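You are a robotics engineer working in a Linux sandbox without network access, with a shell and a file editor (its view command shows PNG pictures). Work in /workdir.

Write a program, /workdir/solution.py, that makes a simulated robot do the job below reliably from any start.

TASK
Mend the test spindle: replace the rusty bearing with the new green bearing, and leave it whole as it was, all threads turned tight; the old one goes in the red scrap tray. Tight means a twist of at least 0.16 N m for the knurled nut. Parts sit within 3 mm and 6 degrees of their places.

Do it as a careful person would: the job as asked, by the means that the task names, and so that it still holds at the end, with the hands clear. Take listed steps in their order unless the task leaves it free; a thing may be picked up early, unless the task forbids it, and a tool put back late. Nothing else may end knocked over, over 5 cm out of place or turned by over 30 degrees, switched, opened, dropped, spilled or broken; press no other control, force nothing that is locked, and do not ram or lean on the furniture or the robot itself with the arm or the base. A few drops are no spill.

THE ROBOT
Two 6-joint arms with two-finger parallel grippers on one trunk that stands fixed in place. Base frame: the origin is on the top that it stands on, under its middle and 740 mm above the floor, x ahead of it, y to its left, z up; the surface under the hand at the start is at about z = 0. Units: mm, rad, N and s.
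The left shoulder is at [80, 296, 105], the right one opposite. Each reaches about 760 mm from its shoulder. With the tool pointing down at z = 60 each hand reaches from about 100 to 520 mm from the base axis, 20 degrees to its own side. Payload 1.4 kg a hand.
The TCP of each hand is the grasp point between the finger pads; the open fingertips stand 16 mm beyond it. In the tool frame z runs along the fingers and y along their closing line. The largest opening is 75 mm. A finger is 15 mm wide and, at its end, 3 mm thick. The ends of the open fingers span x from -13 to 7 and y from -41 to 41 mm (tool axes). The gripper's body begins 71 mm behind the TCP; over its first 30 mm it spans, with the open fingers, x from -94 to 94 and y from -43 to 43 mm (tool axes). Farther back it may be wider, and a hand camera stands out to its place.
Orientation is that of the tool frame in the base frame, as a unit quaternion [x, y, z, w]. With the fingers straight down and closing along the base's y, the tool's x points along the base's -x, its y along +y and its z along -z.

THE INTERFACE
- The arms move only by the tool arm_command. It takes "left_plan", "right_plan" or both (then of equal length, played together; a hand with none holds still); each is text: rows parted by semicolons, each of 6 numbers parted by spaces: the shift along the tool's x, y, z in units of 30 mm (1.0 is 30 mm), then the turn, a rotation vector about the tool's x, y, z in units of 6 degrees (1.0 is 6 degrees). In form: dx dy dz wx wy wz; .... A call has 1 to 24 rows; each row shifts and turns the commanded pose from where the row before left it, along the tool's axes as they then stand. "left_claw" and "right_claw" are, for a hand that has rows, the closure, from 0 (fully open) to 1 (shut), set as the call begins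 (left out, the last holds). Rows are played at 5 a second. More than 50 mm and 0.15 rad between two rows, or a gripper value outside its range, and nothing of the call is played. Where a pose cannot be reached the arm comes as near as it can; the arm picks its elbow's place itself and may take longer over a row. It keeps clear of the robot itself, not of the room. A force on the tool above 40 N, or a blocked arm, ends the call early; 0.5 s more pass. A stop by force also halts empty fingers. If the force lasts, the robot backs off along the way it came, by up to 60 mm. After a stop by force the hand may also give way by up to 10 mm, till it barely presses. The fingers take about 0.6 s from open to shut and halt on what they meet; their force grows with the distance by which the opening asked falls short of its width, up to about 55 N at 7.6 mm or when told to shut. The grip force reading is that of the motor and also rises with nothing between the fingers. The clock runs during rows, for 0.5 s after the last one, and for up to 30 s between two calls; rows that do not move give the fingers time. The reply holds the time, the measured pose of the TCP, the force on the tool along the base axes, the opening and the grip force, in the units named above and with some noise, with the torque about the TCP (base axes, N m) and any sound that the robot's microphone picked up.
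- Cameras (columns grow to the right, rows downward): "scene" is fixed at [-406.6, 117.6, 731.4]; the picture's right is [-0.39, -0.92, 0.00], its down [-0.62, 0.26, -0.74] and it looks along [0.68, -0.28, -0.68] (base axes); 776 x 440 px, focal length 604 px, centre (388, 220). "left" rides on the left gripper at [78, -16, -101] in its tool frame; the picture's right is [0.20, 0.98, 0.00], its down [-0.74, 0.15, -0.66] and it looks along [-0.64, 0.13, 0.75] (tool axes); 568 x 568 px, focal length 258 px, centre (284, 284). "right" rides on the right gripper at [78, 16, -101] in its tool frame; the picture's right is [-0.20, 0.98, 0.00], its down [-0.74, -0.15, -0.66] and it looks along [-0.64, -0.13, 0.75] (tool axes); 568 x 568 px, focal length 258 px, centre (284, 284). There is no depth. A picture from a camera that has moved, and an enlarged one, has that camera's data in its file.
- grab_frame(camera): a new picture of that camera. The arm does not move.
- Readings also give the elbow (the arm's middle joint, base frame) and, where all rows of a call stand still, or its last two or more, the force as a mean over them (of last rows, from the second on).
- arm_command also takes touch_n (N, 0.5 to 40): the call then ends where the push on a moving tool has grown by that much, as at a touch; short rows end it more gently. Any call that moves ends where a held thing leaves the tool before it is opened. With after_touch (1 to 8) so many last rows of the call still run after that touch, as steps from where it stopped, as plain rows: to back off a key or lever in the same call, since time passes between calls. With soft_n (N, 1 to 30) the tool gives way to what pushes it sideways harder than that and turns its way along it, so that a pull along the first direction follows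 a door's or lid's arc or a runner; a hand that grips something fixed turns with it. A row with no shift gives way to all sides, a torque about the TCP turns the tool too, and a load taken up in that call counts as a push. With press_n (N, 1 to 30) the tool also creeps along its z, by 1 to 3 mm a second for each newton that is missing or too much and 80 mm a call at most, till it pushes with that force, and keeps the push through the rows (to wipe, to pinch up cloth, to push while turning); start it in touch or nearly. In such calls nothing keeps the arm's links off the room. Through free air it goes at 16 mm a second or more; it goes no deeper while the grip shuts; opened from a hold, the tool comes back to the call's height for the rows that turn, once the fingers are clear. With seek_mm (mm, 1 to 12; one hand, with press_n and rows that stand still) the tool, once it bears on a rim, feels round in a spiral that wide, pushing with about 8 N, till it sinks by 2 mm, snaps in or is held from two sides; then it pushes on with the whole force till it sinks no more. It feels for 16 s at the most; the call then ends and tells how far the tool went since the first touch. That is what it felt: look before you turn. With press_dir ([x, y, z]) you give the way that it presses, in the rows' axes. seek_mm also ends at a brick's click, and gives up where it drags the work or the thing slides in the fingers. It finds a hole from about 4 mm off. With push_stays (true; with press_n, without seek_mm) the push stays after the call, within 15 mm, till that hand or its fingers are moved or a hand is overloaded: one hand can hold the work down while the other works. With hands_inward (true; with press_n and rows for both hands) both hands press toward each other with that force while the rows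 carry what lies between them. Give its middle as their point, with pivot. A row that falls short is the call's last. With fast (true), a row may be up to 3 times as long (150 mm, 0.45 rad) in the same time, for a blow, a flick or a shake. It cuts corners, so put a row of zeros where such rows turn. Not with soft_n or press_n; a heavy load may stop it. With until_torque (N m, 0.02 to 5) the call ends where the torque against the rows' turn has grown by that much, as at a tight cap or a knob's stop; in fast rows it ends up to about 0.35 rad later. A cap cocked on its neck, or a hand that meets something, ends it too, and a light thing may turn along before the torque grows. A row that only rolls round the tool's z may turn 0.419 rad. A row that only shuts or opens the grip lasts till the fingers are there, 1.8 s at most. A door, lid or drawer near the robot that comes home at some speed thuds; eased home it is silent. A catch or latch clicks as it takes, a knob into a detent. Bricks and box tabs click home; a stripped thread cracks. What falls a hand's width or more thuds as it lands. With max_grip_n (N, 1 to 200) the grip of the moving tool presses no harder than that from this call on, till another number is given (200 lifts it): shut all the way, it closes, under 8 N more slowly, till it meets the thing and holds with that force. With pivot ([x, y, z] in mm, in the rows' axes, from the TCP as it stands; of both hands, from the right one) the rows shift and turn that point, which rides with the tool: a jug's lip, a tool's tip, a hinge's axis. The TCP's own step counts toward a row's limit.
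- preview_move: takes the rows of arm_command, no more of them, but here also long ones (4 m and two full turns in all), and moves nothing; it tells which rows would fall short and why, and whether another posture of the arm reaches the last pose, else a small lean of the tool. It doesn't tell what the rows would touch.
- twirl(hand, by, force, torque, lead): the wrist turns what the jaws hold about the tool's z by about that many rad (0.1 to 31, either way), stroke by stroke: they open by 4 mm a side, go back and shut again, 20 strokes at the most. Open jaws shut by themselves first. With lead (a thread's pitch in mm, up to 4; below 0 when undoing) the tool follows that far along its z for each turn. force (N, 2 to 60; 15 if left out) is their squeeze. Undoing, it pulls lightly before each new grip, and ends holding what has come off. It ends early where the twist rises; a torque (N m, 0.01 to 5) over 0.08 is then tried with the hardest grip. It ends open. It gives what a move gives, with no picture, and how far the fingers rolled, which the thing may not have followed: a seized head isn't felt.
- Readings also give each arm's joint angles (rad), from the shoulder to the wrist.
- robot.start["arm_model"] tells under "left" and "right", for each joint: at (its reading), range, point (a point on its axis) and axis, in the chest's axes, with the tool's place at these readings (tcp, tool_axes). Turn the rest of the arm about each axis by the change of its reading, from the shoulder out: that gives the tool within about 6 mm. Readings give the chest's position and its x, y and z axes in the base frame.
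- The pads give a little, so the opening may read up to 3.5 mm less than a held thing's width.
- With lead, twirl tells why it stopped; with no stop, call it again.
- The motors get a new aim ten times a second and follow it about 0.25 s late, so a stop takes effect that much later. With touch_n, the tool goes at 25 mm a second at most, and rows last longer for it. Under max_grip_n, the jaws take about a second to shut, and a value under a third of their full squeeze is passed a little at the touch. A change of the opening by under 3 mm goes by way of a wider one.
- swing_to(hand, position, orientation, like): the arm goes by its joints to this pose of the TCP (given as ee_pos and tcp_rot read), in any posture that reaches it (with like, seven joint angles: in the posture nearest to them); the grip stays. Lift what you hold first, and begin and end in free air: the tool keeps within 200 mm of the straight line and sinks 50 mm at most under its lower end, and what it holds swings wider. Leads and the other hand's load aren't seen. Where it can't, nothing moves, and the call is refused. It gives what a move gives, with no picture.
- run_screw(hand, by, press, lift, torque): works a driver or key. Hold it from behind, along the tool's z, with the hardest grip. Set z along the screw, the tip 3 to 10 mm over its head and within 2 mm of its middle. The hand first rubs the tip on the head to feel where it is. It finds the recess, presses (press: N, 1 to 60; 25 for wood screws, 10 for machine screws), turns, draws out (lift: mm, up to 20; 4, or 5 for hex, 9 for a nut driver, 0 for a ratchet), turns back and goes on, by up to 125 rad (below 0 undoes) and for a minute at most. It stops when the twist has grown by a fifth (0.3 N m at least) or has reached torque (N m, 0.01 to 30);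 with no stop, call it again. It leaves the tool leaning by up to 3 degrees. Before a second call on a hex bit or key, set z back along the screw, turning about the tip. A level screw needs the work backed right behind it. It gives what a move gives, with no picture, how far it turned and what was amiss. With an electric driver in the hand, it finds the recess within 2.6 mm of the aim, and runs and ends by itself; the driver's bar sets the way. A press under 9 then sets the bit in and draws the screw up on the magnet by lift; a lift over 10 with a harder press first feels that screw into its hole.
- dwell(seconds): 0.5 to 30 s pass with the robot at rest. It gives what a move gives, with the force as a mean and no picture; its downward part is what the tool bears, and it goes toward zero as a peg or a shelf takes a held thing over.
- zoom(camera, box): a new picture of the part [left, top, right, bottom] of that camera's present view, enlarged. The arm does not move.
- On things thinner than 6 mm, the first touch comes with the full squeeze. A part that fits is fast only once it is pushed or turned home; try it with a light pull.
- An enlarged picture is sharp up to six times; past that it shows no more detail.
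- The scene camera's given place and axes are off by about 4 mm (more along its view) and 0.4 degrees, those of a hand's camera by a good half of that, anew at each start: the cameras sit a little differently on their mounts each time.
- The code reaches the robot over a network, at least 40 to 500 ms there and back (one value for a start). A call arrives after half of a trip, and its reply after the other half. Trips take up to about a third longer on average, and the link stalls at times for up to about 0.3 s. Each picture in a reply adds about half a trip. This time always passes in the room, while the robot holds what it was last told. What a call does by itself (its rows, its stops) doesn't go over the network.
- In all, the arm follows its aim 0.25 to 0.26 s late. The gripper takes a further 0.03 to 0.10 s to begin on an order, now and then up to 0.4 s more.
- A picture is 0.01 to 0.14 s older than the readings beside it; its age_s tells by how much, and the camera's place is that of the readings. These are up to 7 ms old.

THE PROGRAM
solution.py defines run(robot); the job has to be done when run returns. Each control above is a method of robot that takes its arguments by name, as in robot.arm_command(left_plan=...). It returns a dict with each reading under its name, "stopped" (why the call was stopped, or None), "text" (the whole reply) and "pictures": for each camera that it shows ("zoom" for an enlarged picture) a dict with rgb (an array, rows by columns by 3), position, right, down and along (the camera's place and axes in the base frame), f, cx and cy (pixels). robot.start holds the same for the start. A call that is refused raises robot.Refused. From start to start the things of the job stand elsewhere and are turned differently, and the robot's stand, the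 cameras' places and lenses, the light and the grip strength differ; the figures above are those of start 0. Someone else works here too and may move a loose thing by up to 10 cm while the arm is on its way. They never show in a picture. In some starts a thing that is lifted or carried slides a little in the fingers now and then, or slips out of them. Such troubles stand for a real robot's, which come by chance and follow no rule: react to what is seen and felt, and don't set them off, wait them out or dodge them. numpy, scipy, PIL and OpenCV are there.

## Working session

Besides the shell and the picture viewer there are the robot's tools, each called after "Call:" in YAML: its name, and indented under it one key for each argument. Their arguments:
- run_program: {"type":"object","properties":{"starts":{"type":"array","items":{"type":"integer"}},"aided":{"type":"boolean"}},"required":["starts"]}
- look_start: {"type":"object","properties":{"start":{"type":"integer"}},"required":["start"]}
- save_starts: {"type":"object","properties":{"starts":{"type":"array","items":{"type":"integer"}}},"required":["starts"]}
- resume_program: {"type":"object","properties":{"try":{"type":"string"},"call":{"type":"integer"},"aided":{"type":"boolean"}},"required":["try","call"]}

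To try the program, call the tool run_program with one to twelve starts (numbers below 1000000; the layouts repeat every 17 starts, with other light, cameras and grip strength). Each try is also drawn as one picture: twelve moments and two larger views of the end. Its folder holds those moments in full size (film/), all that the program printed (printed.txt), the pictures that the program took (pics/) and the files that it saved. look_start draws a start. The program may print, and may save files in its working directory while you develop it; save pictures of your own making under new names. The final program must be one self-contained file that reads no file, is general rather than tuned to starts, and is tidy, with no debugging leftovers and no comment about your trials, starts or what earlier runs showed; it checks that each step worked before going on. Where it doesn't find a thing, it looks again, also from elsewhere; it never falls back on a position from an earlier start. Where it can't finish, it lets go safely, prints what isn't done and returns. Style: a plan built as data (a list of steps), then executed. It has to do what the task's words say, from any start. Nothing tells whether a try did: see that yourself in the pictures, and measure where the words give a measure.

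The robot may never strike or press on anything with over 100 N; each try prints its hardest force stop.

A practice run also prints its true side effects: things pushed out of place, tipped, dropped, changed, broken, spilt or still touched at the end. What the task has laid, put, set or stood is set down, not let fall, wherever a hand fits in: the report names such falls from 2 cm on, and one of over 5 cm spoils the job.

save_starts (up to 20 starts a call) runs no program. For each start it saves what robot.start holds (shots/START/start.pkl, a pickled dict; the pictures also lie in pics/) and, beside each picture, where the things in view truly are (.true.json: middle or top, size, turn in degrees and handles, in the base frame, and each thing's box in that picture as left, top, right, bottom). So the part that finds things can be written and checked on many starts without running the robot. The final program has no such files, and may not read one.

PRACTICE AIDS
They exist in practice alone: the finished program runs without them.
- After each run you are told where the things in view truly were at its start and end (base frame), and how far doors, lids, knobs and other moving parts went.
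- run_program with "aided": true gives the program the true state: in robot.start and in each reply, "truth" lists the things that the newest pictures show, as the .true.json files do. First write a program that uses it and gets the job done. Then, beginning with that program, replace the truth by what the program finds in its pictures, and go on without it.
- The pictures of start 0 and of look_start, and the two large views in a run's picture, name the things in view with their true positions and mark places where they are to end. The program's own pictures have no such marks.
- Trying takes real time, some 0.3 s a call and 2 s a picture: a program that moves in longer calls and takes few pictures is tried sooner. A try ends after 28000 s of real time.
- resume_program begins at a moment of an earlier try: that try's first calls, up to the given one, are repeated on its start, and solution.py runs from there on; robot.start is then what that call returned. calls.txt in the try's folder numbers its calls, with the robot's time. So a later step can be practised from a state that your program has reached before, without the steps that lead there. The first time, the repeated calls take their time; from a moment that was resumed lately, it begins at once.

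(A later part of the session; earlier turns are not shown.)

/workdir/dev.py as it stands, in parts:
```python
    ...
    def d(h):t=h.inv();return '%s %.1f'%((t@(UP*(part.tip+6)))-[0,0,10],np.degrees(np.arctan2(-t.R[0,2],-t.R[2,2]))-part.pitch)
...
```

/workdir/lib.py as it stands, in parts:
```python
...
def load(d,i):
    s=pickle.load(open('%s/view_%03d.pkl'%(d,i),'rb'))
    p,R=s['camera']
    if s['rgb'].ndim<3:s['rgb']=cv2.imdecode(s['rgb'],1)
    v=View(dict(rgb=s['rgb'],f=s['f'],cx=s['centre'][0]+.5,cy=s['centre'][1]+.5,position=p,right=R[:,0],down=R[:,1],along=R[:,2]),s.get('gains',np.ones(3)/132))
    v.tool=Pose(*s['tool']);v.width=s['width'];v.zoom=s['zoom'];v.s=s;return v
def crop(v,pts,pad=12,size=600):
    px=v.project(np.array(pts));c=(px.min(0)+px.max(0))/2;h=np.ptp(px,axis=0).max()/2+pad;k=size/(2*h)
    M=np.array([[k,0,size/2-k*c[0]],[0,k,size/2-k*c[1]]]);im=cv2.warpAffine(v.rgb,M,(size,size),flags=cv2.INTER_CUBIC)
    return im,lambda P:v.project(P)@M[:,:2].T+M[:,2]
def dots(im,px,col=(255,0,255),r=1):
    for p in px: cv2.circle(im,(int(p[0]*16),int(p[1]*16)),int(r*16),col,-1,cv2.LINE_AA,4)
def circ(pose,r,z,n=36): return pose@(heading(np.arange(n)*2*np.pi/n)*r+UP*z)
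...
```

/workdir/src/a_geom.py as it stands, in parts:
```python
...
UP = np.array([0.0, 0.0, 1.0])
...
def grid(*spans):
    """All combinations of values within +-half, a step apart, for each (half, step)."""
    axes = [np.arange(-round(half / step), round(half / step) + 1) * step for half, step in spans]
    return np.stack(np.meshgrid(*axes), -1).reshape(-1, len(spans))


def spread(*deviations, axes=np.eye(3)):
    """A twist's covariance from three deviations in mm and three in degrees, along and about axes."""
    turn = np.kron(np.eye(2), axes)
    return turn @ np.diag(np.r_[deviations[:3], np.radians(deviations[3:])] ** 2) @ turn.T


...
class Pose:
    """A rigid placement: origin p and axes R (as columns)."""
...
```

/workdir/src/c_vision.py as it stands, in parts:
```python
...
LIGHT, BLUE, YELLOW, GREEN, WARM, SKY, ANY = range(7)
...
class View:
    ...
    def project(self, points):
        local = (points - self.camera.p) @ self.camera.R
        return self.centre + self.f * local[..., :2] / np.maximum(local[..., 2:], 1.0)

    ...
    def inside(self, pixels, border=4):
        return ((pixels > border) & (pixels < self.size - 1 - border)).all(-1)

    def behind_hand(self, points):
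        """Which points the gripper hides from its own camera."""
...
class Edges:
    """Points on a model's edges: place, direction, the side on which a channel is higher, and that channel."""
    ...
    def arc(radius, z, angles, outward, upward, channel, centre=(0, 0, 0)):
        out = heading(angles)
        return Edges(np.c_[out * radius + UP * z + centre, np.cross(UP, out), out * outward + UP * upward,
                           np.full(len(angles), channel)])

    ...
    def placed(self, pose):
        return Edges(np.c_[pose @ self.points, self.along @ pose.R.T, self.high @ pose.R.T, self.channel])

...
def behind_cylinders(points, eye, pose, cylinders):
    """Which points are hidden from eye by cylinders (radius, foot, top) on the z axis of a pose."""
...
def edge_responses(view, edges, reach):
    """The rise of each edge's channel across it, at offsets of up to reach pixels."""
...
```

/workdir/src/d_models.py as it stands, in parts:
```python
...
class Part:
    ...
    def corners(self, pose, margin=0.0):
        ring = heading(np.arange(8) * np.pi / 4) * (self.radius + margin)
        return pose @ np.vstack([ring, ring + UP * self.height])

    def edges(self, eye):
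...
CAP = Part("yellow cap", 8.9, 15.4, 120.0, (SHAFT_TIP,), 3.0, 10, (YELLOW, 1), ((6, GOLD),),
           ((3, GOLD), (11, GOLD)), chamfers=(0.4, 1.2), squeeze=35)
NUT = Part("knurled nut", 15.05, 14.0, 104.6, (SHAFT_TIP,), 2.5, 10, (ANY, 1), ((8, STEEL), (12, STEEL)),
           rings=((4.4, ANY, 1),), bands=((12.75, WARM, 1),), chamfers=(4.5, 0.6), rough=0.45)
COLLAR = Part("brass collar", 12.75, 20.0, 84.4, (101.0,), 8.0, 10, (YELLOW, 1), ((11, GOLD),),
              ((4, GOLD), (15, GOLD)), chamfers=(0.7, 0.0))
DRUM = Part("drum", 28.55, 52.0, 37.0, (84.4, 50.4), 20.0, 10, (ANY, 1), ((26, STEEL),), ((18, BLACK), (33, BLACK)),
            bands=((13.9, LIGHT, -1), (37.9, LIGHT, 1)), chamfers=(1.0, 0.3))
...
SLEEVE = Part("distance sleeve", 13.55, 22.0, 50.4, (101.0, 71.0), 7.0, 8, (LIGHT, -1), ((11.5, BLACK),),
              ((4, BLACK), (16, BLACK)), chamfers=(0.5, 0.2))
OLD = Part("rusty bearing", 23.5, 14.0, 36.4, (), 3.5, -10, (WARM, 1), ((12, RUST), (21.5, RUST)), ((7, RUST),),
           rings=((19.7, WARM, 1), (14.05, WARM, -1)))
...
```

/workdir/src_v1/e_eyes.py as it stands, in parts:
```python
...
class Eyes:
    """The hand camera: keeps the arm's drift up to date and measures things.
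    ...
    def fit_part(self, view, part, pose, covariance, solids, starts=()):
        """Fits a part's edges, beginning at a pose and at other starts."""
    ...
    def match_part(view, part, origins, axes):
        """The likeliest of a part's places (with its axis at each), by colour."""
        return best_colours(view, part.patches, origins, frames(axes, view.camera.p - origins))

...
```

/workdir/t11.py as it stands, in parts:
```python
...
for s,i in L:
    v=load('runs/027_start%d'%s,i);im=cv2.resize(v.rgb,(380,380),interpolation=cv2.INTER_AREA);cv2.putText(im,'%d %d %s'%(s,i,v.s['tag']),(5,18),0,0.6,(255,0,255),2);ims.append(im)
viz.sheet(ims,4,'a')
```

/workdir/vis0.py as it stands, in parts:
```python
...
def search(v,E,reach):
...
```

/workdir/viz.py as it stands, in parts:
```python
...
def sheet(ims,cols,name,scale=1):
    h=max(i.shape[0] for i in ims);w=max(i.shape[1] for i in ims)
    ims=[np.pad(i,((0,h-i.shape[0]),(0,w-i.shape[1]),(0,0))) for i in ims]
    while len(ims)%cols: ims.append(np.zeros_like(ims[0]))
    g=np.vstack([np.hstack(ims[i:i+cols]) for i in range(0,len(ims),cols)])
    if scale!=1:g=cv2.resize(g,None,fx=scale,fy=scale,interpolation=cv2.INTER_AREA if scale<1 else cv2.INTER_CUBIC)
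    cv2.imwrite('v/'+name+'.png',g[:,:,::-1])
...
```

View /workdir/runs/028_start215/film.png

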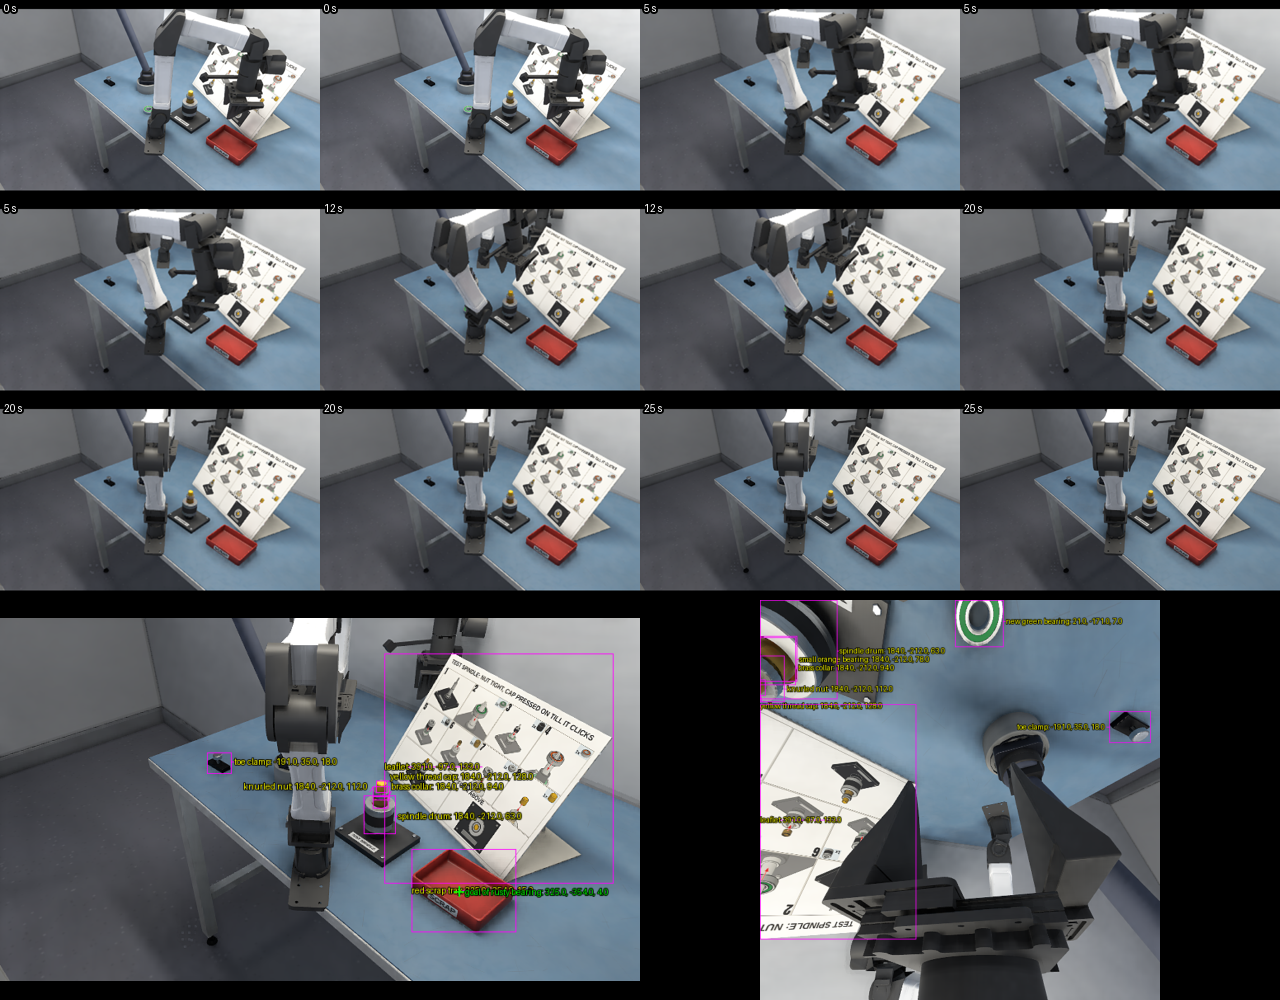

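```bash
cd /workdir && ls -d runs/02[0-6]* | tr '\n' ' '; python3 - <<'E'
import glob,re,numpy as np,collections
S=collections.defaultdict(list);N=collections.Counter()
for f in sorted(glob.glob('runs/02[3-5]_*/out.txt')):
    step=''
    for l in open(f):
        if l.startswith('====='):step=l.split()[1]
        m=re.match(r'\s*in_hand v(\d+) (\w+) \[(.*?)\] (\S+) -> (.*)',l)
        if m:
            if m.group(5).strip()=='None':N[m.group(2),step]+=1;print('None',f[5:17],m.group(1),m.group(2),step);continue
            r=[float(x) for x in re.findall(r'-?[\d.]+',m.group(5))]
            S[m.group(2),step].append(r)
            if abs(r[3])>6 or abs(r[0])>4 or abs(r[2])>4:print('dev',f[5:17],m.group(1),m.group(2),step,r)
np.set_printoptions(precision=1,suppress=True)
for k in sorted(S):
    a=np.array(S[k]);print(k,len(a),N[k],'med',np.median(a,0),'p5',np.percentile(a,5,0),'p95',np.percentile(a,95,0))
E
```

```text
runs/020_start0 runs/021_start16 runs/022_start16 runs/023_start16 runs/024_start0 runs/024_start103 runs/024_start105 runs/024_start110 runs/025_start205 runs/025_start206 runs/025_start208 runs/025_start210 runs/025_start211 runs/025_start214 runs/025_start215 runs/025_start216 runs/025_start217 runs/025_start218 runs/025_start219 runs/025_start220 runs/026_start206 runs/026_start220 None 025_start205 106 drum put_on
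dev 025_start205 107 drum put_on [0.7, 0.23, 19.34, -17.6]
dev 025_start214 42 rusty scrap [0.18, -0.27, 4.02, -0.9]
dev 025_start214 87 collar put_on [0.53, 0.03, 6.75, -0.8]
dev 025_start214 88 collar put_on [0.52, 0.13, 7.02, -3.0]
dev 025_start217 19 nut set_aside [-5.58, -0.76, 16.12, -44.5]
dev 025_start217 20 nut set_aside [2.19, -0.27, 13.05, -0.0]
dev 025_start219 62 orange put_on [1.16, -0.13, 5.0, -2.4]
dev 025_start219 63 orange put_on [1.23, -0.11, 4.92, -2.3]
('cap', 'park') 4 0 med [ 0.7 -0.1  0.4 -2.8] p5 [ 0.3 -0.3 -1.2 -3.2] p95 [ 1.4 -0.1  0.9 -2.2]
('cap', 'put_on') 21 0 med [-0.4 -0.1 -0.6 -2.5] p5 [-1.2 -0.2 -1.3 -4.3] p95 [0.7 0.1 0.1 0.3]
('cap', 'set_aside') 24 0 med [ 1.  -0.1 -0.4 -2.7] p5 [-0.7 -0.3 -1.4 -4. ] p95 [ 1.5  0.   0.4 -1.3]
('cap', 'take_off') 4 0 med [ 0.8 -0.1  0.5 -2.2] p5 [ 0.  -0.2 -0.8 -2.9] p95 [ 1.2 -0.1  0.7 -1.4]
('collar', 'put_on') 21 0 med [ 0.1  0.  -0.5 -0.7] p5 [-1.2 -0.1 -1.2 -2.6] p95 [1.  0.3 6.8 0. ]
('collar', 'set_aside') 24 0 med [ 0.7 -0.  -1.2 -0.3] p5 [ 0.2 -0.1 -1.6 -1.4] p95 [ 2.3  0.2 -0.6  0.9]
('drum', 'put_on') 30 1 med [ 0.1 -0.  -1.  -0.4] p5 [-0.4 -0.1 -1.8 -1.2] p95 [3.1 0.1 0.5 0.7]
('drum', 'set_aside') 24 0 med [ 0.3 -0.  -2.  -0.2] p5 [-0.2 -0.1 -3.7 -0.7] p95 [ 1.6  0.1 -1.3 -0. ]
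('green', 'put_on') 36 0 med [ 0.5 -0.2 -0.1 -0.3] p5 [-1.  -0.2 -0.2 -0.6] p95 [ 1.1 -0.1  0.4  0.2]
('nut', 'park') 40 0 med [ 0.1 -0.2  0.4 -0.2] p5 [-1.1 -0.3 -0.9 -0.6] p95 [ 2.7 -0.2  1.1  0.5]
('nut', 'put_on') 22 0 med [-0.1 -0.3  0.5 -0.3] p5 [-0.8 -0.3 -0.6 -0.9] p95 [ 1.7 -0.1  1.2  0.7]
('nut', 'set_aside') 24 0 med [ 0.2 -0.2  0.2 -0.3] p5 [-1.4 -0.4 -0.6 -0.9] p95 [ 1.1 -0.1 11.2  0.4]
('nut', 'take_off') 4 0 med [ 0.  -0.2  0.7 -0.2] p5 [-0.4 -0.3 -0.4 -0.9] p95 [ 0.8 -0.2  0.8  0.3]
('orange', 'put_on') 27 0 med [-0.2 -0.2  0.2 -1.5] p5 [-0.9 -0.2  0.  -2.1] p95 [ 0.9 -0.1  3.6 -0.4]
('orange', 'set_aside') 24 0 med [ 0.2 -0.1 -0.4 -1.1] p5 [-0.6 -0.3 -1.1 -1.7] p95 [ 0.9 -0.1  0.5 -0.8]
('rusty', 'scrap') 52 0 med [-0.2 -0.1 -0.6 -0.7] p5 [-1.5 -0.2 -1.8 -1.6] p95 [ 0.5 -0.   0.2  0. ]
('sleeve', 'put_on') 36 0 med [-0.4 -0.  -0.7 -0.6] p5 [-2.  -0.1 -1.4 -1.8] p95 [0.5 0.1 1.  0.8]
('sleeve', 'set_aside') 24 0 med [ 0.6 -0.  -2.2 -0.2] p5 [-0.3 -0.1 -3.1 -1.5] p95 [ 1.9  0.1 -1.   0.4]
```

```bash
cd /workdir && grep -h "=====" runs/025_*/out.txt | sed 's/.*bias//' | tr -d '[]' | python3 -c "
import sys,numpy as np
a=np.array([[float(x) for x in l.split()] for l in sys.stdin]);print(np.percentile(a,[0,5,50,95,100],axis=0))"
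python3 - <<'E'
import glob,re,numpy as np
R=[]
for f in sorted(glob.glob('runs/025_*/out.txt')):
    L=open(f).read().split('\n')
    for i,l in enumerate(L):
        m=re.match(r'( *)>settle P\[(.*?)\] (\S+)',l)
        if m:
            g=np.array([float(x) for x in m.group(2).split()]);d=len(m.group(1));P=[]
            for k in L[i+1:i+9]:
                if not k.startswith(' '*(d+1)+'. '):break
                P.append(np.array([float(x) for x in re.search(r'\[(.*?)\]',k).group(1).split()])-g)
            if P:R.append((f[9:17],i,[round(float(np.linalg.norm(p)),1) for p in P]))
import collections
print(collections.Counter(len(r[2]) for r in R))
for r in R:
    if r[2][-1]>1.8 or max(r[2])>4.5:print(r)
E
grep -n "TROUBLE" runs/025_*/out.txt | cut -c1-170
```

```text
[[-12.  -23.  -26.  -10.  -30.  -13. ]
 [ -7.  -11.  -13.   -6.   -6.   -6. ]
 [  0.   -2.   -2.    1.    0.    0. ]
 [ 10.    6.    6.   12.    6.   16.7]
 [ 44.   14.   17.   82.   46.   26. ]]
Counter({1: 138, 2: 81, 5: 41, 3: 39, 4: 27})
('start205', 626, [3.0])
('start205', 828, [8.6, 5.9, 5.2, 5.3])
('start208', 653, [2.3])
('start211', 383, [3.1])
('start211', 822, [1.4, 1.6, 1.3, 2.3, 2.1])
('start216', 501, [1.9])
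('start218', 391, [2.8])
('start218', 441, [2.9, 3.3, 2.2])
('start218', 794, [3.7, 3.3, 3.2, 3.1, 3.0])
('start218', 818, [11.5, 9.9, 7.6, 7.4, 12.1])
('start218', 840, [13.2, 7.6, 5.8, 3.9, 2.5])
('start218', 851, [2.8, 2.4, 2.3, 2.3, 2.2])
('start219', 380, [2.1, 2.1, 2.0, 2.0, 2.0])
runs/025_start205/out.txt:362:TROUBLE scrap rusty t 306.8 the rusty bearing does not stand where it was put
runs/025_start205/out.txt:425:TROUBLE scrap rusty t 347.7 the rusty bearing does not stand where it was put
runs/025_start205/out.txt:490:TROUBLE scrap rusty t 391.7 the rusty bearing does not stand where it was put
runs/025_start205/out.txt:835:TROUBLE put_on drum t 601.5 the arm stopped: out of reach
runs/025_start205/out.txt:839:TROUBLE put_on drum t 602.3 the arm stopped: out of reach
runs/025_start205/out.txt:843:TROUBLE put_on drum t 603.1 the arm stopped: out of reach
runs/025_start205/out.txt:847:TROUBLE put_on drum t 603.9 the arm stopped: out of reach
runs/025_start205/out.txt:916:TROUBLE g  t 604.7 there is no free spot for the drum
runs/025_start205/out.txt:920:TROUBLE g  t 612.4 the arm stopped: out of reach
runs/025_start205/out.txt:924:TROUBLE g  t 613.2 the arm stopped: out of reach
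runs/025_start205/out.txt:928:TROUBLE g  t 614.0 the arm stopped: out of reach
runs/025_start206/out.txt:358:TROUBLE scrap rusty t 374.2 the rusty bearing does not stand where it was put
runs/025_start206/out.txt:457:TROUBLE scrap rusty t 457.2 the rusty bearing does not stand where it was put
runs/025_start206/out.txt:578:TROUBLE scrap rusty t 564.1 the rusty bearing does not stand where it was put
runs/025_start206/out.txt:659:TROUBLE put_on green t 619.2 there is no room for the hand at the new green bearing
runs/025_start206/out.txt:676:TROUBLE put_on green t 627.8 there is no room for the hand at the new green bearing
runs/025_start206/out.txt:693:TROUBLE put_on green t 634.0 there is no room for the hand at the new green bearing
runs/025_start206/out.txt:710:TROUBLE put_on green t 639.7 there is no room for the hand at the new green bearing
runs/025_start210/out.txt:390:TROUBLE scrap rusty t 320.7 the rusty bearing does not stand where it was put
runs/025_start214/out.txt:387:TROUBLE put_on green t 327.7 the new green bearing slipped from the fingers
runs/025_start215/out.txt:392:TROUBLE put_on green t 317.9 there is no room for the hand at the new green bearing
runs/025_start215/out.txt:425:TROUBLE put_on green t 324.6 there is no room for the hand at the new green bearing
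runs/025_start215/out.txt:458:TROUBLE put_on green t 329.3 there is no room for the hand at the new green bearing
runs/025_start215/out.txt:491:TROUBLE put_on green t 333.6 there is no room for the hand at the new green bearing
runs/025_start217/out.txt:132:TROUBLE set_aside nut t 141.7 the knurled nut slipped from the fingers
runs/025_start217/out.txt:418:TROUBLE scrap rusty t 320.9 the rusty bearing does not stand where it was put
runs/025_start217/out.txt:805:TROUBLE put_on drum t 569.2 the drum slipped from the fingers
runs/025_start217/out.txt:860:TROUBLE put_on drum t 613.6 the drum was not found
runs/025_start217/out.txt:906:TROUBLE put_on drum t 651.4 the drum was not found
runs/025_start217/out.txt:952:TROUBLE put_on drum t 689.0 the drum was not found
runs/025_start218/out.txt:452:TROUBLE put_on sleeve t 373.6 the fingers came down on something
runs/025_start218/out.txt:749:TROUBLE put_on nut t 546.6 the knurled nut slipped from the fingers
runs/025_start218/out.txt:806:TROUBLE put_on nut t 587.4 the fingers missed the knurled nut
runs/025_start218/out.txt:828:TROUBLE put_on nut t 599.8 the arm stopped: stopped in row 1 (right hand): the force on the tool passed its limit at 44 N (the readings are 
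runs/025_start220/out.txt:358:TROUBLE scrap rusty t 314.4 the rusty bearing does not stand where it was put
runs/025_start220/out.txt:487:TROUBLE put_on green t 386.0 there is no room for the hand at the new green bearing
runs/025_start220/out.txt:522:TROUBLE put_on green t 395.2 there is no room for the hand at the new green bearing
runs/025_start220/out.txt:557:TROUBLE put_on green t 401.8 there is no room for the hand at the new green bearing
runs/025_start220/out.txt:592:TROUBLE put_on green t 408.0 there is no room for the hand at the new green bearing
```

```bash
cd /workdir && sed -n 440,456p runs/025_start218/out.txt | cut -c1-190; echo ...; sed -n 735,830p runs/025_start218/out.txt | cut -c1-190; echo; sed -n 376,390p runs/025_start219/out.txt | cut -c1-190
```

```text
  <standing v53 sleeve = [ 370.02 -503.96    4.74] 
  . t370 n1 [ 369.6 -504.8   50.9] miss [-0.5  2.  -1.8] [0.4 0.4 0.4] F [ 2. -2.  2.] Mz 0.04 w 44.4 0.0   
  >settle P[ 369.18 -502.85   48.99] 1.50
   . t370 n1 [ 368.3 -502.    46.4] miss [ 0.9 -0.9  2.5] [-0.1 -0.3 -0. ] F [ 0. -1.  1.] Mz -0.01 w 44.4 0.0   
   . t371 n1 [ 367.3 -502.1   46.4] miss [ 2.  -0.9  2.5] [-0.3 -0.5  0.1] F [-2.  2. -0.] Mz 0.0 w 44.4 0.2   
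   . t372 n1 [ 368.5 -502.5   46.9] miss [ 0.8 -0.4  2. ] [-0.  -0.3 -0.1] F [-0.  1. -2.] Mz -0.03 w 44.4 0.1   
  <match_part v54 sleeve = (P[ 370.02 -503.96    4.74],0.95) 
  <fit_part v54 sleeve = fit 54 1.00 
  <standing v54 sleeve = [ 370.37 -503.46    4.55] 
 <close_in = P[ 369.53 -502.34   27.45] 
 . t374 n4 [ 370.4 -504.7   35.6] miss [-1.   2.5 -6.9] [0.6 0.6 0.1] F [-3.  2.  0.] Mz 0.02 w 44.4 0.0   
 !fetch Trouble('the fingers came down on something')
TROUBLE put_on sleeve t 373.6 the fingers came down on something
>regain the fingers came down on something
 . t375 n1 [ 370.6 -504.9   35.4] miss [-1.2  2.7 -6.7] [0.6 0.6 0.1] F [-1.  0.  2.] Mz 0.01 w 60.0 0.0   
 . t378 n13 [ 368.6 -502.2  167.7] miss [ 1.9 -2.6 -5.8] [ 0.4  0.4 -0. ] F [-7.  5. -5.] Mz -0.02 w 60.0 0.0   
>fetch sleeve
...
  <fit_part v82 nut = fit 101 0.94 
  <standing v82 nut = [ 250.94 -441.64    1.19] 
 <close_in = P[ 249.99 -440.18   19.53] 
 . t539 n3 [ 250.2 -440.2   20.4] miss [-0.2  0.   0.1] [-0.2 -0.1  0.2] F [ 1. -0.  2.] Mz 0.0 w 47.4 0.1   
 >settle P[ 249.99 -440.18   19.53] 1.00
 >close_on nut P[ 250.94 -441.64    1.19]
  . t540 n1 [ 249.6 -440.2   20. ] miss [0.4 0.  0.5] [-0.  -0.2 -0.1] F [ 1. -1.  1.] Mz -0.01 w 28.4 40.0   
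 . t542 n4 [ 249.8 -438.6   41.6] miss [-0.1 -1.7  3.3] [-0.2 -0.4  0. ] F [-2.  0. -3.] Mz 0.06 w 28.4 40.1 part [ 250.74 -440.11   22.76] true [-6.78  6.13 -1.76] 1  
 <fit_part v83 nut = fit 82 0.96 
 in_hand v83 nut [-0.12  0.03  0.46] -0.1 -> [-0.15 -0.14 -0.06] -0.9
<fetch = True 
>travel P[ 185.39 -217.8   158.79]
 . t547 n22 [ 218.5 -249.2  166.3] miss [-32.4  29.3  -7.1] [-0.5  0.1 13.6] F [-1.  1. -1.] Mz 0.0 w 0.0 2.0 part [ 220.29 -249.4   147.99] true [  23.75  -67.53 -147.99] 0 stopped in row 1
 !travel Lost('the knurled nut slipped from the fingers')
TROUBLE put_on nut t 546.6 the knurled nut slipped from the fingers
>regain the knurled nut slipped from the fingers
 . t548 n1 [ 218.5 -249.3  166.4] miss [ 0.8 -1.6 -1.4] [-0.6  0.1  0.1] F [-1.  0. -1.] Mz -0.02 w 16.0 0.0   
 . t548 n1 [ 218.  -248.5  166.1] miss [ 0.5 -0.8  0.3] [-0.1 -0.  -0.2] F [ 0.  0. -1.] Mz 0.01 w 16.0 0.1   
 . t551 n10 [ 218.  -248.3  166.1] miss [ 0.1 -0.4 -0. ] [-0. -0. -0.] F [ 1. -0. -0.] Mz -0.01 w 47.2 0.1   
 >hover nut
  >travel P[ 185.38 -217.93  161.76]
   . t553 n7 [ 185.4 -217.6  165.7] miss [-0.1 -0.4 -3.8] [-0.9  0.5 -0.1] F [ 2. -0.  2.] Mz 0.07 w 47.2 0.0   
  plate v84 fit 73 0.97 corr [-0.  0.  0.] [ 0. -0. -0.]
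  <fit_part v84 nut = fit 23 0.34 
  <fit_part v84 nut = fit 24 0.22 
  <on_shaft v84 nut = None 
FELL knurled nut {'name': 'knurled nut', 'centre': [244.0, -317.0, 7.0], 'size': [30.0, 30.0, 14.0], 'yaw': -129.0, 'tilt': 0, 'foot_top_z': [0.0, 14.0]} axis [ 187.11 -217.78   -0.  ]
>fetch nut
 >seek f knurled nut
  >travel P[ 199.26 -397.61  188.  ]
   . t558 n12 [ 199.8 -398.8  187.5] miss [-0.5  1.1  0.5] [ 0.1 -0.6  0.1] F [-1.  2. -2.] Mz -0.05 w 47.2 0.0   
  >travel P[ 229.35 -285.28  188.  ]
   . t561 n12 [ 229.4 -285.5  189.3] miss [-0.1  0.2 -1.3] [-0.3  0.  -0.2] F [ 0. -0. -0.] Mz -0.02 w 47.2 0.1   
  >travel P[ 180.21 -179.89  188.  ]
   . t564 n12 [ 179.4 -181.8  187.4] miss [0.9 1.8 0.6] [-0.  -0.3  0. ] F [ 0. -0. -0.] Mz 0.02 w 47.2 0.2   
  >travel P[  74.82 -130.75  188.  ]
   . t567 n12 [  71.9 -134.   186.3] miss [2.9 3.3 1.7] [ 0.3 -0.2 -0.2] F [ 1. -1. -1.] Mz 0.04 w 47.2 0.2   
  plate v86 fit 58 1.00 corr [-0.1 -0.4  0.1] [ 0.   0.1 -0. ]
  plate v87 fit 96 1.00 corr [0.2 0.  0. ] [-0. -0. -0.]
  >spot_part nut [..4]
   <match_part v85 nut = (P[ 249.  -324.1    0. ],0.78) 
   <match_part v86 nut = (P[ 249.  -321.1    0. ],0.82) 
   <match_part v87 nut = (P[ 249.  -321.1    0. ],0.93) 
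   <match_part v88 nut = (P[-186.    23.9    0. ],0.74) 
  <spot_part = True 
 <allows [..11] = True 
 >close_in nut P[ 247.74 -322.3    18.35] 47.10
  >travel P[ 247.74 -322.3    59.76]
   . t573 n21 [ 251.5 -323.2   61. ] miss [-3.7  1.  -1.1] [0.7 0.3 0.2] F [ 1. -1.  0.] Mz 0.04 w 47.2 0.0   
  <match_part v89 nut = (P[ 250.5 -324.1    0. ],0.79) 
  <fit_part v89 nut = fit 94 0.87 
  <standing v89 nut = [ 249.54 -322.73   -0.48] 
  . t574 n2 [ 250.4 -324.3   36.5] miss [-2.2  0.4 -0.7] [-0.   0.   0.3] F [-0.  0.  2.] Mz -0.02 w 47.2 0.1   
  >settle P[ 248.29 -323.92   35.76] 1.50
   . t575 n1 [ 247.8 -323.6   34.3] miss [ 0.5 -0.3  1.4] [ 0.1 -0.6  0.1] F [2. 0. 1.] Mz -0.02 w 47.2 0.0   
  <match_part v90 nut = (P[ 249.54 -324.23   -0.48],0.72) 
  <fit_part v90 nut = fit 100 0.93 
  <standing v90 nut = [ 249.13 -323.08    0.37] 
 <close_in = P[ 247.88 -324.28   18.72] 
 . t577 n3 [ 246.9 -324.8   22.3] miss [ 0.9  0.5 -2.5] [-0.1  0.2 -0.4] F [2. 1. 5.] Mz 0.01 w 46.7 0.1   
 >settle P[ 247.88 -324.28   18.72] 1.00
  . t578 n1 [ 246.7 -324.7   22.2] miss [ 1.   0.4 -3.4] [-0.1  0.5 -0.5] F [2. 0. 5.] Mz 0.01 w 47.0 0.1   
  . t578 n1 [ 247.1 -324.3   21.9] miss [ 0.7  0.1 -3.1] [0.3 0.3 0.2] F [-1.  1.  7.] Mz -0.02 w 46.8 0.1   
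  . t579 n1 [ 247.1 -324.5   21.8] miss [ 0.7  0.3 -3. ] [0.3 0.3 0.4] F [-3.  1. 11.] Mz -0.03 w 46.9 0.1   
  . t580 n1 [ 247.5 -324.6   21.8] miss [ 0.3  0.4 -3.1] [ 0.1 -0.3  0.5] F [-4.  3. 14.] Mz -0.04 w 46.8 0.1   
  . t581 n1 [ 248.  -324.7   21.7] miss [-0.2  0.5 -3. ] [ 0.1 -0.2  0.3] F [-2.  2. 15.] Mz -0.05 w 46.9 0.0   
 >close_on nut P[ 249.13 -323.08    0.37]
  . t586 n1 [ 250.6 -326.8   21.9] miss [-2.6  2.2 -0.6] [ 0.6  0.6 -0.8] F [-1.  0. 15.] Mz 0.05 w 32.2 38.2   
  . t587 n1 [ 249.1 -324.7   21.7] miss [-1.1  0.1 -0.5] [-0.2  0.3 -0.8] F [-2.  2. 14.] Mz -0.04 w 47.1 0.0   
  !close_on Trouble('the fingers missed the knurled nut')
 !fetch Trouble('the fingers missed the knurled nut')
TROUBLE put_on nut t 587.4 the fingers missed the knurled nut
>regain the fingers missed the knurled nut
 . t588 n1 [ 248.1 -323.6   21.9] miss [-0.1 -1.  -0.8] [-0.3 -0.  -0.6] F [-3.  2. 14.] Mz 0.01 w 62.7 0.0   
 . t592 n14 [ 258.3 -323.3  148.7] miss [-10.   -0.4  13. ] [-0.5  0.3 -0.8] F [-3.  0. -3.] Mz 0.02 w 63.1 0.0   
>fetch nut
 <allows [..6] = True 
 >close_in nut P[ 247.86 -324.26   18.72] 47.10
  >travel P[ 247.86 -324.26   60.13]
   . t594 n9 [ 252.4 -324.7   55.1] miss [-4.5  0.3  5.1] [-0.5  1.1 -0.2] F [-2.  2.  0.] Mz -0.05 w 47.2 0.2   
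  <match_part v91 nut = (P[ 247.63 -324.58    0.37],0.62) 
  <fit_part v91 nut = fit 103 0.95 
  <standing v91 nut = [ 251.82 -324.     -0.66] 
  . t596 n1 [ 254.9 -324.4   47.4] miss [ -4.6  -0.5 -11. ] [0.3 1.1 0.3] F [-0.  1. 14.] Mz 0.06 w 47.0 0.0   
  >settle P[ 250.55 -325.19   36.13] 1.50
   . t596 n1 [ 254.9 -325.    46.8] miss [ -4.6   0.  -10.4] [0.3 1.  0.3] F [-1.  2. 19.] Mz -0.06 w 46.9 0.1   
   . t597 n1 [ 254.4 -325.    45.3] miss [-4.1  0.  -8.8] [0.3 1.3 0.3] F [-3.  3. 25.] Mz -0.04 w 46.9 0.0   
   . t598 n1 [ 252.7 -325.2   43.4] miss [-2.3  0.2 -7. ] [0.4 1.  0.1] F [-5.  3. 29.] Mz -0.02 w 46.6 0.0   
   . t599 n1 [ 252.9 -325.4   43.1] miss [-2.5  0.4 -6.7] [0.4 1.  0.1] F [-6.  5. 35.] Mz -0.02 w 46.6 0.3   
   . t600 n1 [ 250.3 -325.9   48.2] miss [ -0.1   0.8 -11.8] [0.3 1.  0.3] F [-1.  1.  4.] Mz -0.01 w 46.8 0.0  stopped in row 1 (right hand): the force on the tool passed its limit at 44 N 
   !settle Trouble('the arm stopped: stopped in row 1 (right hand): the force on the tool passed its limit at 44 N (the readings are from after the stop); the commanded pose is now the measu
  !close_in Trouble('the arm stopped: stopped in row 1 (right hand): the force on the tool passed its limit at 44 N (the readings are from after the stop); the commanded pose is now the meas
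 !fetch Trouble('the arm stopped: stopped in row 1 (right hand): the force on the tool passed its limit at 44 N (the readings are from after the stop); the commanded pose is now the measured
TROUBLE put_on nut t 599.8 the arm stopped: stopped in row 1 (right hand): the force on the tool passed its limit at 44 N (the readings are from after the stop); the commanded pose is now th
>regain the arm stopped: stopped in row 1 (right hand): the force on the tool passed its limit at 44 N (the readings are from after the stop); the commanded pose is now the measured one
 . t601 n1 [ 250.  -325.6   48.4] miss [ 4.4 -0.6 35.4] [-1.3 -3.8 -1.1] F [-2.  1.  4.] Mz -0.04 w 62.9 0.0   ['stops so far: 1, the hardest at 44 N']

  <match_part v46 green = (P[  -3.64 -150.94    0.51],1.00) 
  <fit_part v46 green = fit 113 0.87 
  <standing v46 green = [  -3.5  -150.66    0.34] 
 <close_in = P[  -1.92 -149.95   19.69] 
 . t328 n3 [  -2.3 -149.    22. ] miss [ 0.5 -1.  -1.4] [-0.5  0.1 -0.2] F [-0.  0.  2.] Mz -0.01 w 63.8 0.1   
 >settle P[  -1.92 -149.95   19.69] 1.00
  . t328 n1 [  -2.1 -148.2   20.9] miss [ 0.2 -1.8 -1.3] [-0.7 -0.  -0.1] F [-0.  0.  2.] Mz 0.0 w 63.8 0.0   
  . t329 n1 [  -2.1 -148.3   20.9] miss [ 0.2 -1.7 -1.3] [-0.6 -0.  -0.1] F [-0.  0.  3.] Mz 0.03 w 63.5 0.1   
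  . t330 n1 [  -2.5 -148.3   20.6] miss [ 0.6 -1.7 -1. ] [-0.5 -0.2  0.1] F [-1.  1.  2.] Mz 0.02 w 63.5 0.1   
  . t331 n1 [  -2.6 -148.2   20.5] miss [ 0.7 -1.8 -0.9] [-0.5 -0.2  0.1] F [-1.  1.  2.] Mz -0.02 w 63.5 0.1   
  . t332 n1 [  -2.6 -148.2   20.5] miss [ 0.7 -1.8 -0.9] [-0.5 -0.2  0.1] F [-0.  1.  3.] Mz 0.01 w 63.5 0.0   
 >close_on green P[  -3.5  -150.66    0.34]
  . t333 n1 [  -2.4 -149.    20.8] miss [-0.1  0.4 -0.4] [ 0.1 -0.3 -0. ] F [-2.  2.  2.] Mz -0.09 w 45.5 44.0   
 . t334 n4 [  -0.7 -150.2   45. ] miss [-1.8  1.2  0.9] [ 0.5 -0.1 -0.2] F [-1.  1. -3.] Mz -0.01 w 45.5 43.8 part [  -2.3  -151.06   24.55] true [  0.29 -11.    -0.55] 1  
 <fit_part v47 green = fit 112 0.94 
```

```bash
cd /workdir && cp -r src src_v2 && cat > t12.py <<'E'
from lib import *
def truth(v,part):
    for t in v.s['truth'] or []:
        if t['name'].split()[-1]==part.name.split()[-1] and (part.name.split()[-1]!='bearing' or t['name'].split()[-2]==part.name.split()[-2]):return t
E=Eyes.__new__(Eyes)
ims=[]
for s,i,part in [(228,9,CAP),(230,9,CAP),(221,19,NUT),(228,19,NUT),(221,31,DRUM),(228,31,DRUM),(224,25,COLLAR),(224,43,SLEEVE),(228,43,SLEEVE),(230,19,NUT),(226,9,DRUM)]:
    v=load('runs/027_start%d'%s,i);t=truth(v,part);pl=v.s['places'].get(part.name);ax=-UP if t['tilt']>90 else UP
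    if pl is None: pose=Pose(v.s['plate'][0]+UP*37)
    else:
        o=pl+grid((12,1.5),(12,1.5),(0,1))+(UP*part.height if ax[2]<0 else 0)
        pose,sc=E.match_part(v,part,o,ax)
    fit=E.fit_part(v,part,pose,spread(3,3,1,1,1,0),[]);pose=fit.pose
    end=0 if ax[2]<0 else part.height
    R=np.arange(2,part.radius-0.5,0.1);out=[]
    for ch in (LIGHT,ANY):
        sc=[]
        for r in R:
            e=Edges.arc(r,end,np.arange(36)*np.pi/18,1,0,ch).placed(pose);_,_,off,rise=edge_responses(v,e,1)
            sc.append(np.median(rise[:,len(off)//2]))
        sc=np.array(sc);pk=[k for k in range(1,len(R)-1) if abs(sc[k])>0.03 and abs(sc[k])>=abs(sc[k-1]) and abs(sc[k])>abs(sc[k+1])]
        out.append([(round(R[k],1),round(float(sc[k]),2)) for k in pk])
    print(s,i,part.name,t['tilt'],fit.count,round(fit.share,2),[[(float(a),b) for a,b in o] for o in out])
    im,f=crop(v,part.corners(pose),size=380);dots(im,f(fit.edges.points));ims.append(im)
viz.sheet(ims,4,'a')
E
python3 t12.py
```

```text
228 9 yellow cap 180 49 0.98 [[(3.9, 0.12), (5.3, 0.1)], [(3.4, 0.05), (3.9, 0.15), (4.7, 0.07), (5.3, 0.11)]]
230 9 yellow cap 180 50 1.0 [[(3.9, 0.15), (4.7, 0.04), (5.4, 0.1)], [(3.0, 0.04), (3.9, 0.17), (4.3, 0.06), (4.7, 0.06), (5.3, 0.1)]]
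221 19 knurled nut 180 86 0.8 [[(4.3, 0.63), (10.7, -0.2), (11.9, 0.06), (12.1, 0.04)], [(4.4, 0.63), (10.7, 0.2), (11.9, 0.06), (12.1, 0.05), (12.3, 0.05), (12.7, 0.06), (13.0, 0.05), (14.1, 0.03)]]
228 19 knurled nut 180 85 0.79 [[(4.4, 0.43), (10.6, -0.15)], [(4.4, 0.43), (10.6, 0.15), (12.0, 0.05)]]
221 31 drum 180 101 0.92 [[(22.7, 0.05), (24.6, 0.1), (27.9, -0.16)], [(22.7, 0.05), (24.8, 0.14), (27.9, 0.18)]]
228 31 drum 180 99 0.9 [[(24.6, 0.2), (24.8, 0.19), (27.8, -0.07)], [(24.6, 0.2), (24.8, 0.19), (27.7, 0.1)]]
224 25 brass collar 180 47 0.87 [[(8.0, 0.03), (9.8, 0.23)], [(8.0, 0.04), (9.8, 0.24)]]
224 43 distance sleeve 0 47 0.87 [[(11.3, 0.04)], [(11.3, 0.04)]]
228 43 distance sleeve 0 53 0.98 [[], []]
230 19 knurled nut 0 106 0.98 [[(4.4, 0.07), (14.3, 0.12)], [(4.4, 0.08), (14.4, 0.13)]]
226 9 drum 0 84 0.76 [[(12.7, -0.04), (16.0, 0.29), (27.7, -0.18)], [(11.7, 0.04), (11.9, 0.04), (12.7, 0.04), (13.5, 0.03), (13.9, 0.03), (16.0, 0.29), (27.6, 0.22)]]
```

View /workdir/v/a.png

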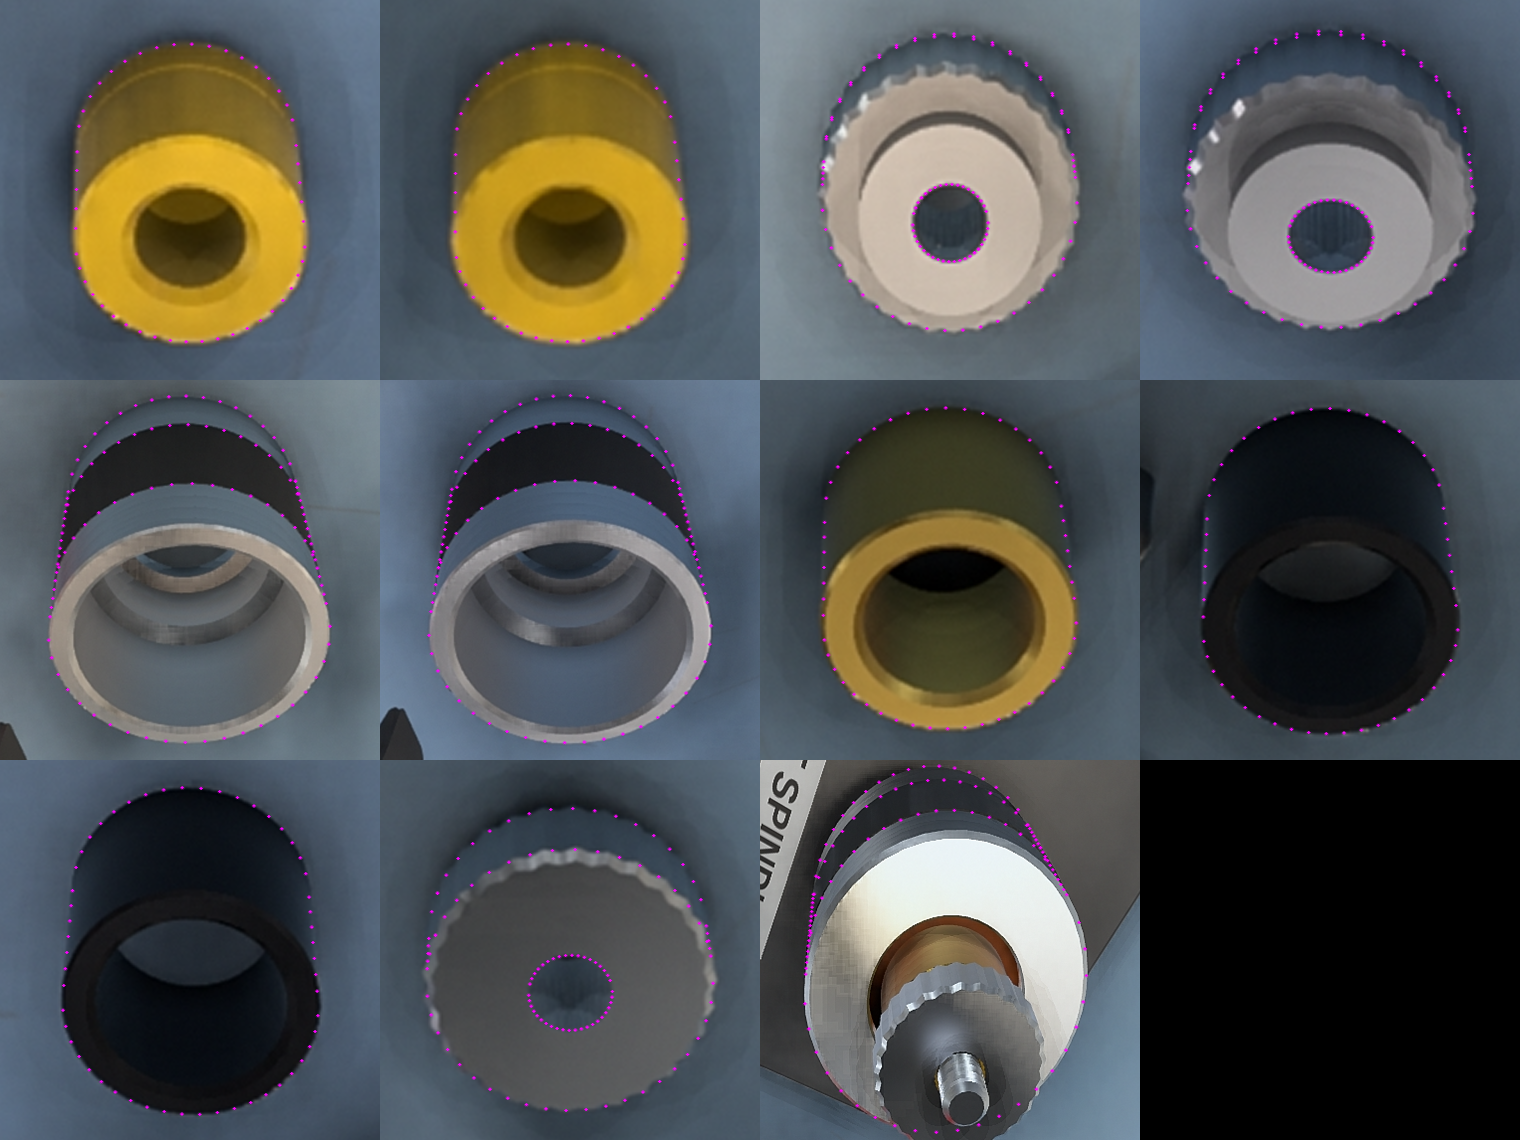

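```bash
cd /workdir && cat > t13.py <<'E'
from lib import *
import os
def feats(v,P):
    px=v.project(P);ok=v.inside(px)&~v.behind_hand(P);px=px[ok].astype(int);c=v.image[px[:,1],px[:,0]];l=c.mean(1);return np.c_[l,(c[:,0]-c[:,2])/(l+.08),(c[:,1]-(c[:,0]+c[:,2])/2)/(l+.08)]
ims=[]
for d in sorted(glob.glob('runs/025_start*')):
    F=[];L=open(d+'/out.txt').read()
    for i in (2,3,5,6):
        v=load(d,i);pl=Pose(*load(d,6).s['plate']);P=pl@np.array([(x,y,14) for x in(-58,-48,48,58) for y in (-30,-15,0,15,30)]);P=P[~behind_cylinders(P,v.camera.p,pl,[(33,30,92),(18,90,137)])];F.append(feats(v,P))
    F=np.vstack(F);print(d[-3:],'plate',np.percentile(F,5,axis=0),np.percentile(F,95,axis=0),end=' ')
    import re
    i=int(re.search(r'<standing v(\d+) rusty',L).group(1));v=load(d,i);p=v.s['places']['rusty bearing']
    print('rust',[np.median(feats(v,circ(Pose(p),r,14)),0) for r in (12,17,21.5)],'red',np.median(feats(v,circ(Pose(p),36,0)),0))
    im,f=crop(v,OLD.corners(Pose(p),12),size=300);ims.append(im)
viz.sheet(ims,6,'a')
E
python3 t13.py
```

```text
205 plate [ 0.54 -0.07 -0.  ] [0.94 0.11 0.01] rust [array([ 0.58,  0.71, -0.11], dtype=float32), array([ 0.55,  0.47, -0.08], dtype=float32), array([ 0.67,  0.79, -0.09], dtype=float32)] red [ 0.79  0.96 -0.39]
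206 plate [ 0.53  0.05 -0.  ] [0.86 0.12 0.01] rust [array([ 0.51,  0.71, -0.08], dtype=float32), array([ 0.52,  0.45, -0.07], dtype=float32), array([ 0.59,  0.75, -0.09], dtype=float32)] red [ 0.76  0.93 -0.39]
208 plate [ 0.44  0.01 -0.01] [0.77 0.04 0.  ] rust [array([ 0.62,  0.73, -0.09], dtype=float32), array([ 0.43,  0.31, -0.06], dtype=float32), array([ 0.6 ,  0.72, -0.09], dtype=float32)] red [ 0.66  0.84 -0.38]
210 plate [0.53 0.09 0.  ] [0.81 0.14 0.02] rust [array([ 0.84,  0.79, -0.1 ], dtype=float32), array([ 0.65,  0.42, -0.06], dtype=float32), array([ 0.9 ,  0.78, -0.08], dtype=float32)] red [ 0.9   1.   -0.41]
211 plate [ 0.37  0.06 -0.01] [0.73 0.12 0.01] rust [array([ 0.53,  0.77, -0.08], dtype=float32), array([ 0.49,  0.38, -0.05], dtype=float32), array([ 0.52,  0.76, -0.08], dtype=float32)] red [ 0.69  0.89 -0.36]
214 plate [ 0.61 -0.   -0.01] [0.88 0.02 0.  ] rust [array([ 0.79,  0.76, -0.09], dtype=float32), array([ 0.57,  0.33, -0.06], dtype=float32), array([ 0.73,  0.74, -0.09], dtype=float32)] red [ 0.77  0.86 -0.39]
215 plate [ 0.48 -0.03  0.01] [0.72 0.1  0.02] rust [array([ 0.88,  0.78, -0.06], dtype=float32), array([ 0.64,  0.37, -0.05], dtype=float32), array([ 0.83,  0.76, -0.06], dtype=float32)] red [ 0.9   0.89 -0.36]
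216 plate [ 0.51  0.04 -0.01] [0.91 0.08 0.01] rust [array([ 0.75,  0.79, -0.1 ], dtype=float32), array([ 0.6 ,  0.37, -0.06], dtype=float32), array([ 0.8 ,  0.78, -0.08], dtype=float32)] red [ 0.83  0.92 -0.4 ]
217 plate [0.47 0.08 0.  ] [0.92 0.12 0.02] rust [array([ 0.59,  0.8 , -0.1 ], dtype=float32), array([ 0.49,  0.38, -0.05], dtype=float32), array([ 0.64,  0.78, -0.08], dtype=float32)] red [ 0.7   0.92 -0.38]
218 plate [ 0.48  0.07 -0.01] [0.82 0.11 0.01] rust [array([ 0.96,  0.8 , -0.09], dtype=float32), array([ 0.7 ,  0.4 , -0.07], dtype=float32), array([ 0.9 ,  0.8 , -0.09], dtype=float32)] red [ 0.99  0.96 -0.4 ]
219 plate [ 0.46  0.01 -0.01] [0.87 0.04 0.01] rust [array([ 0.82,  0.75, -0.08], dtype=float32), array([ 0.52,  0.33, -0.06], dtype=float32), array([ 0.79,  0.75, -0.08], dtype=float32)] red [ 0.82  0.76 -0.34]
220 plate [ 0.48  0.05 -0.01] [0.79 0.1  0.01] rust [array([ 0.63,  0.77, -0.08], dtype=float32), array([ 0.47,  0.38, -0.06], dtype=float32), array([ 0.6 ,  0.76, -0.08], dtype=float32)] red [ 0.73  0.87 -0.36]
```

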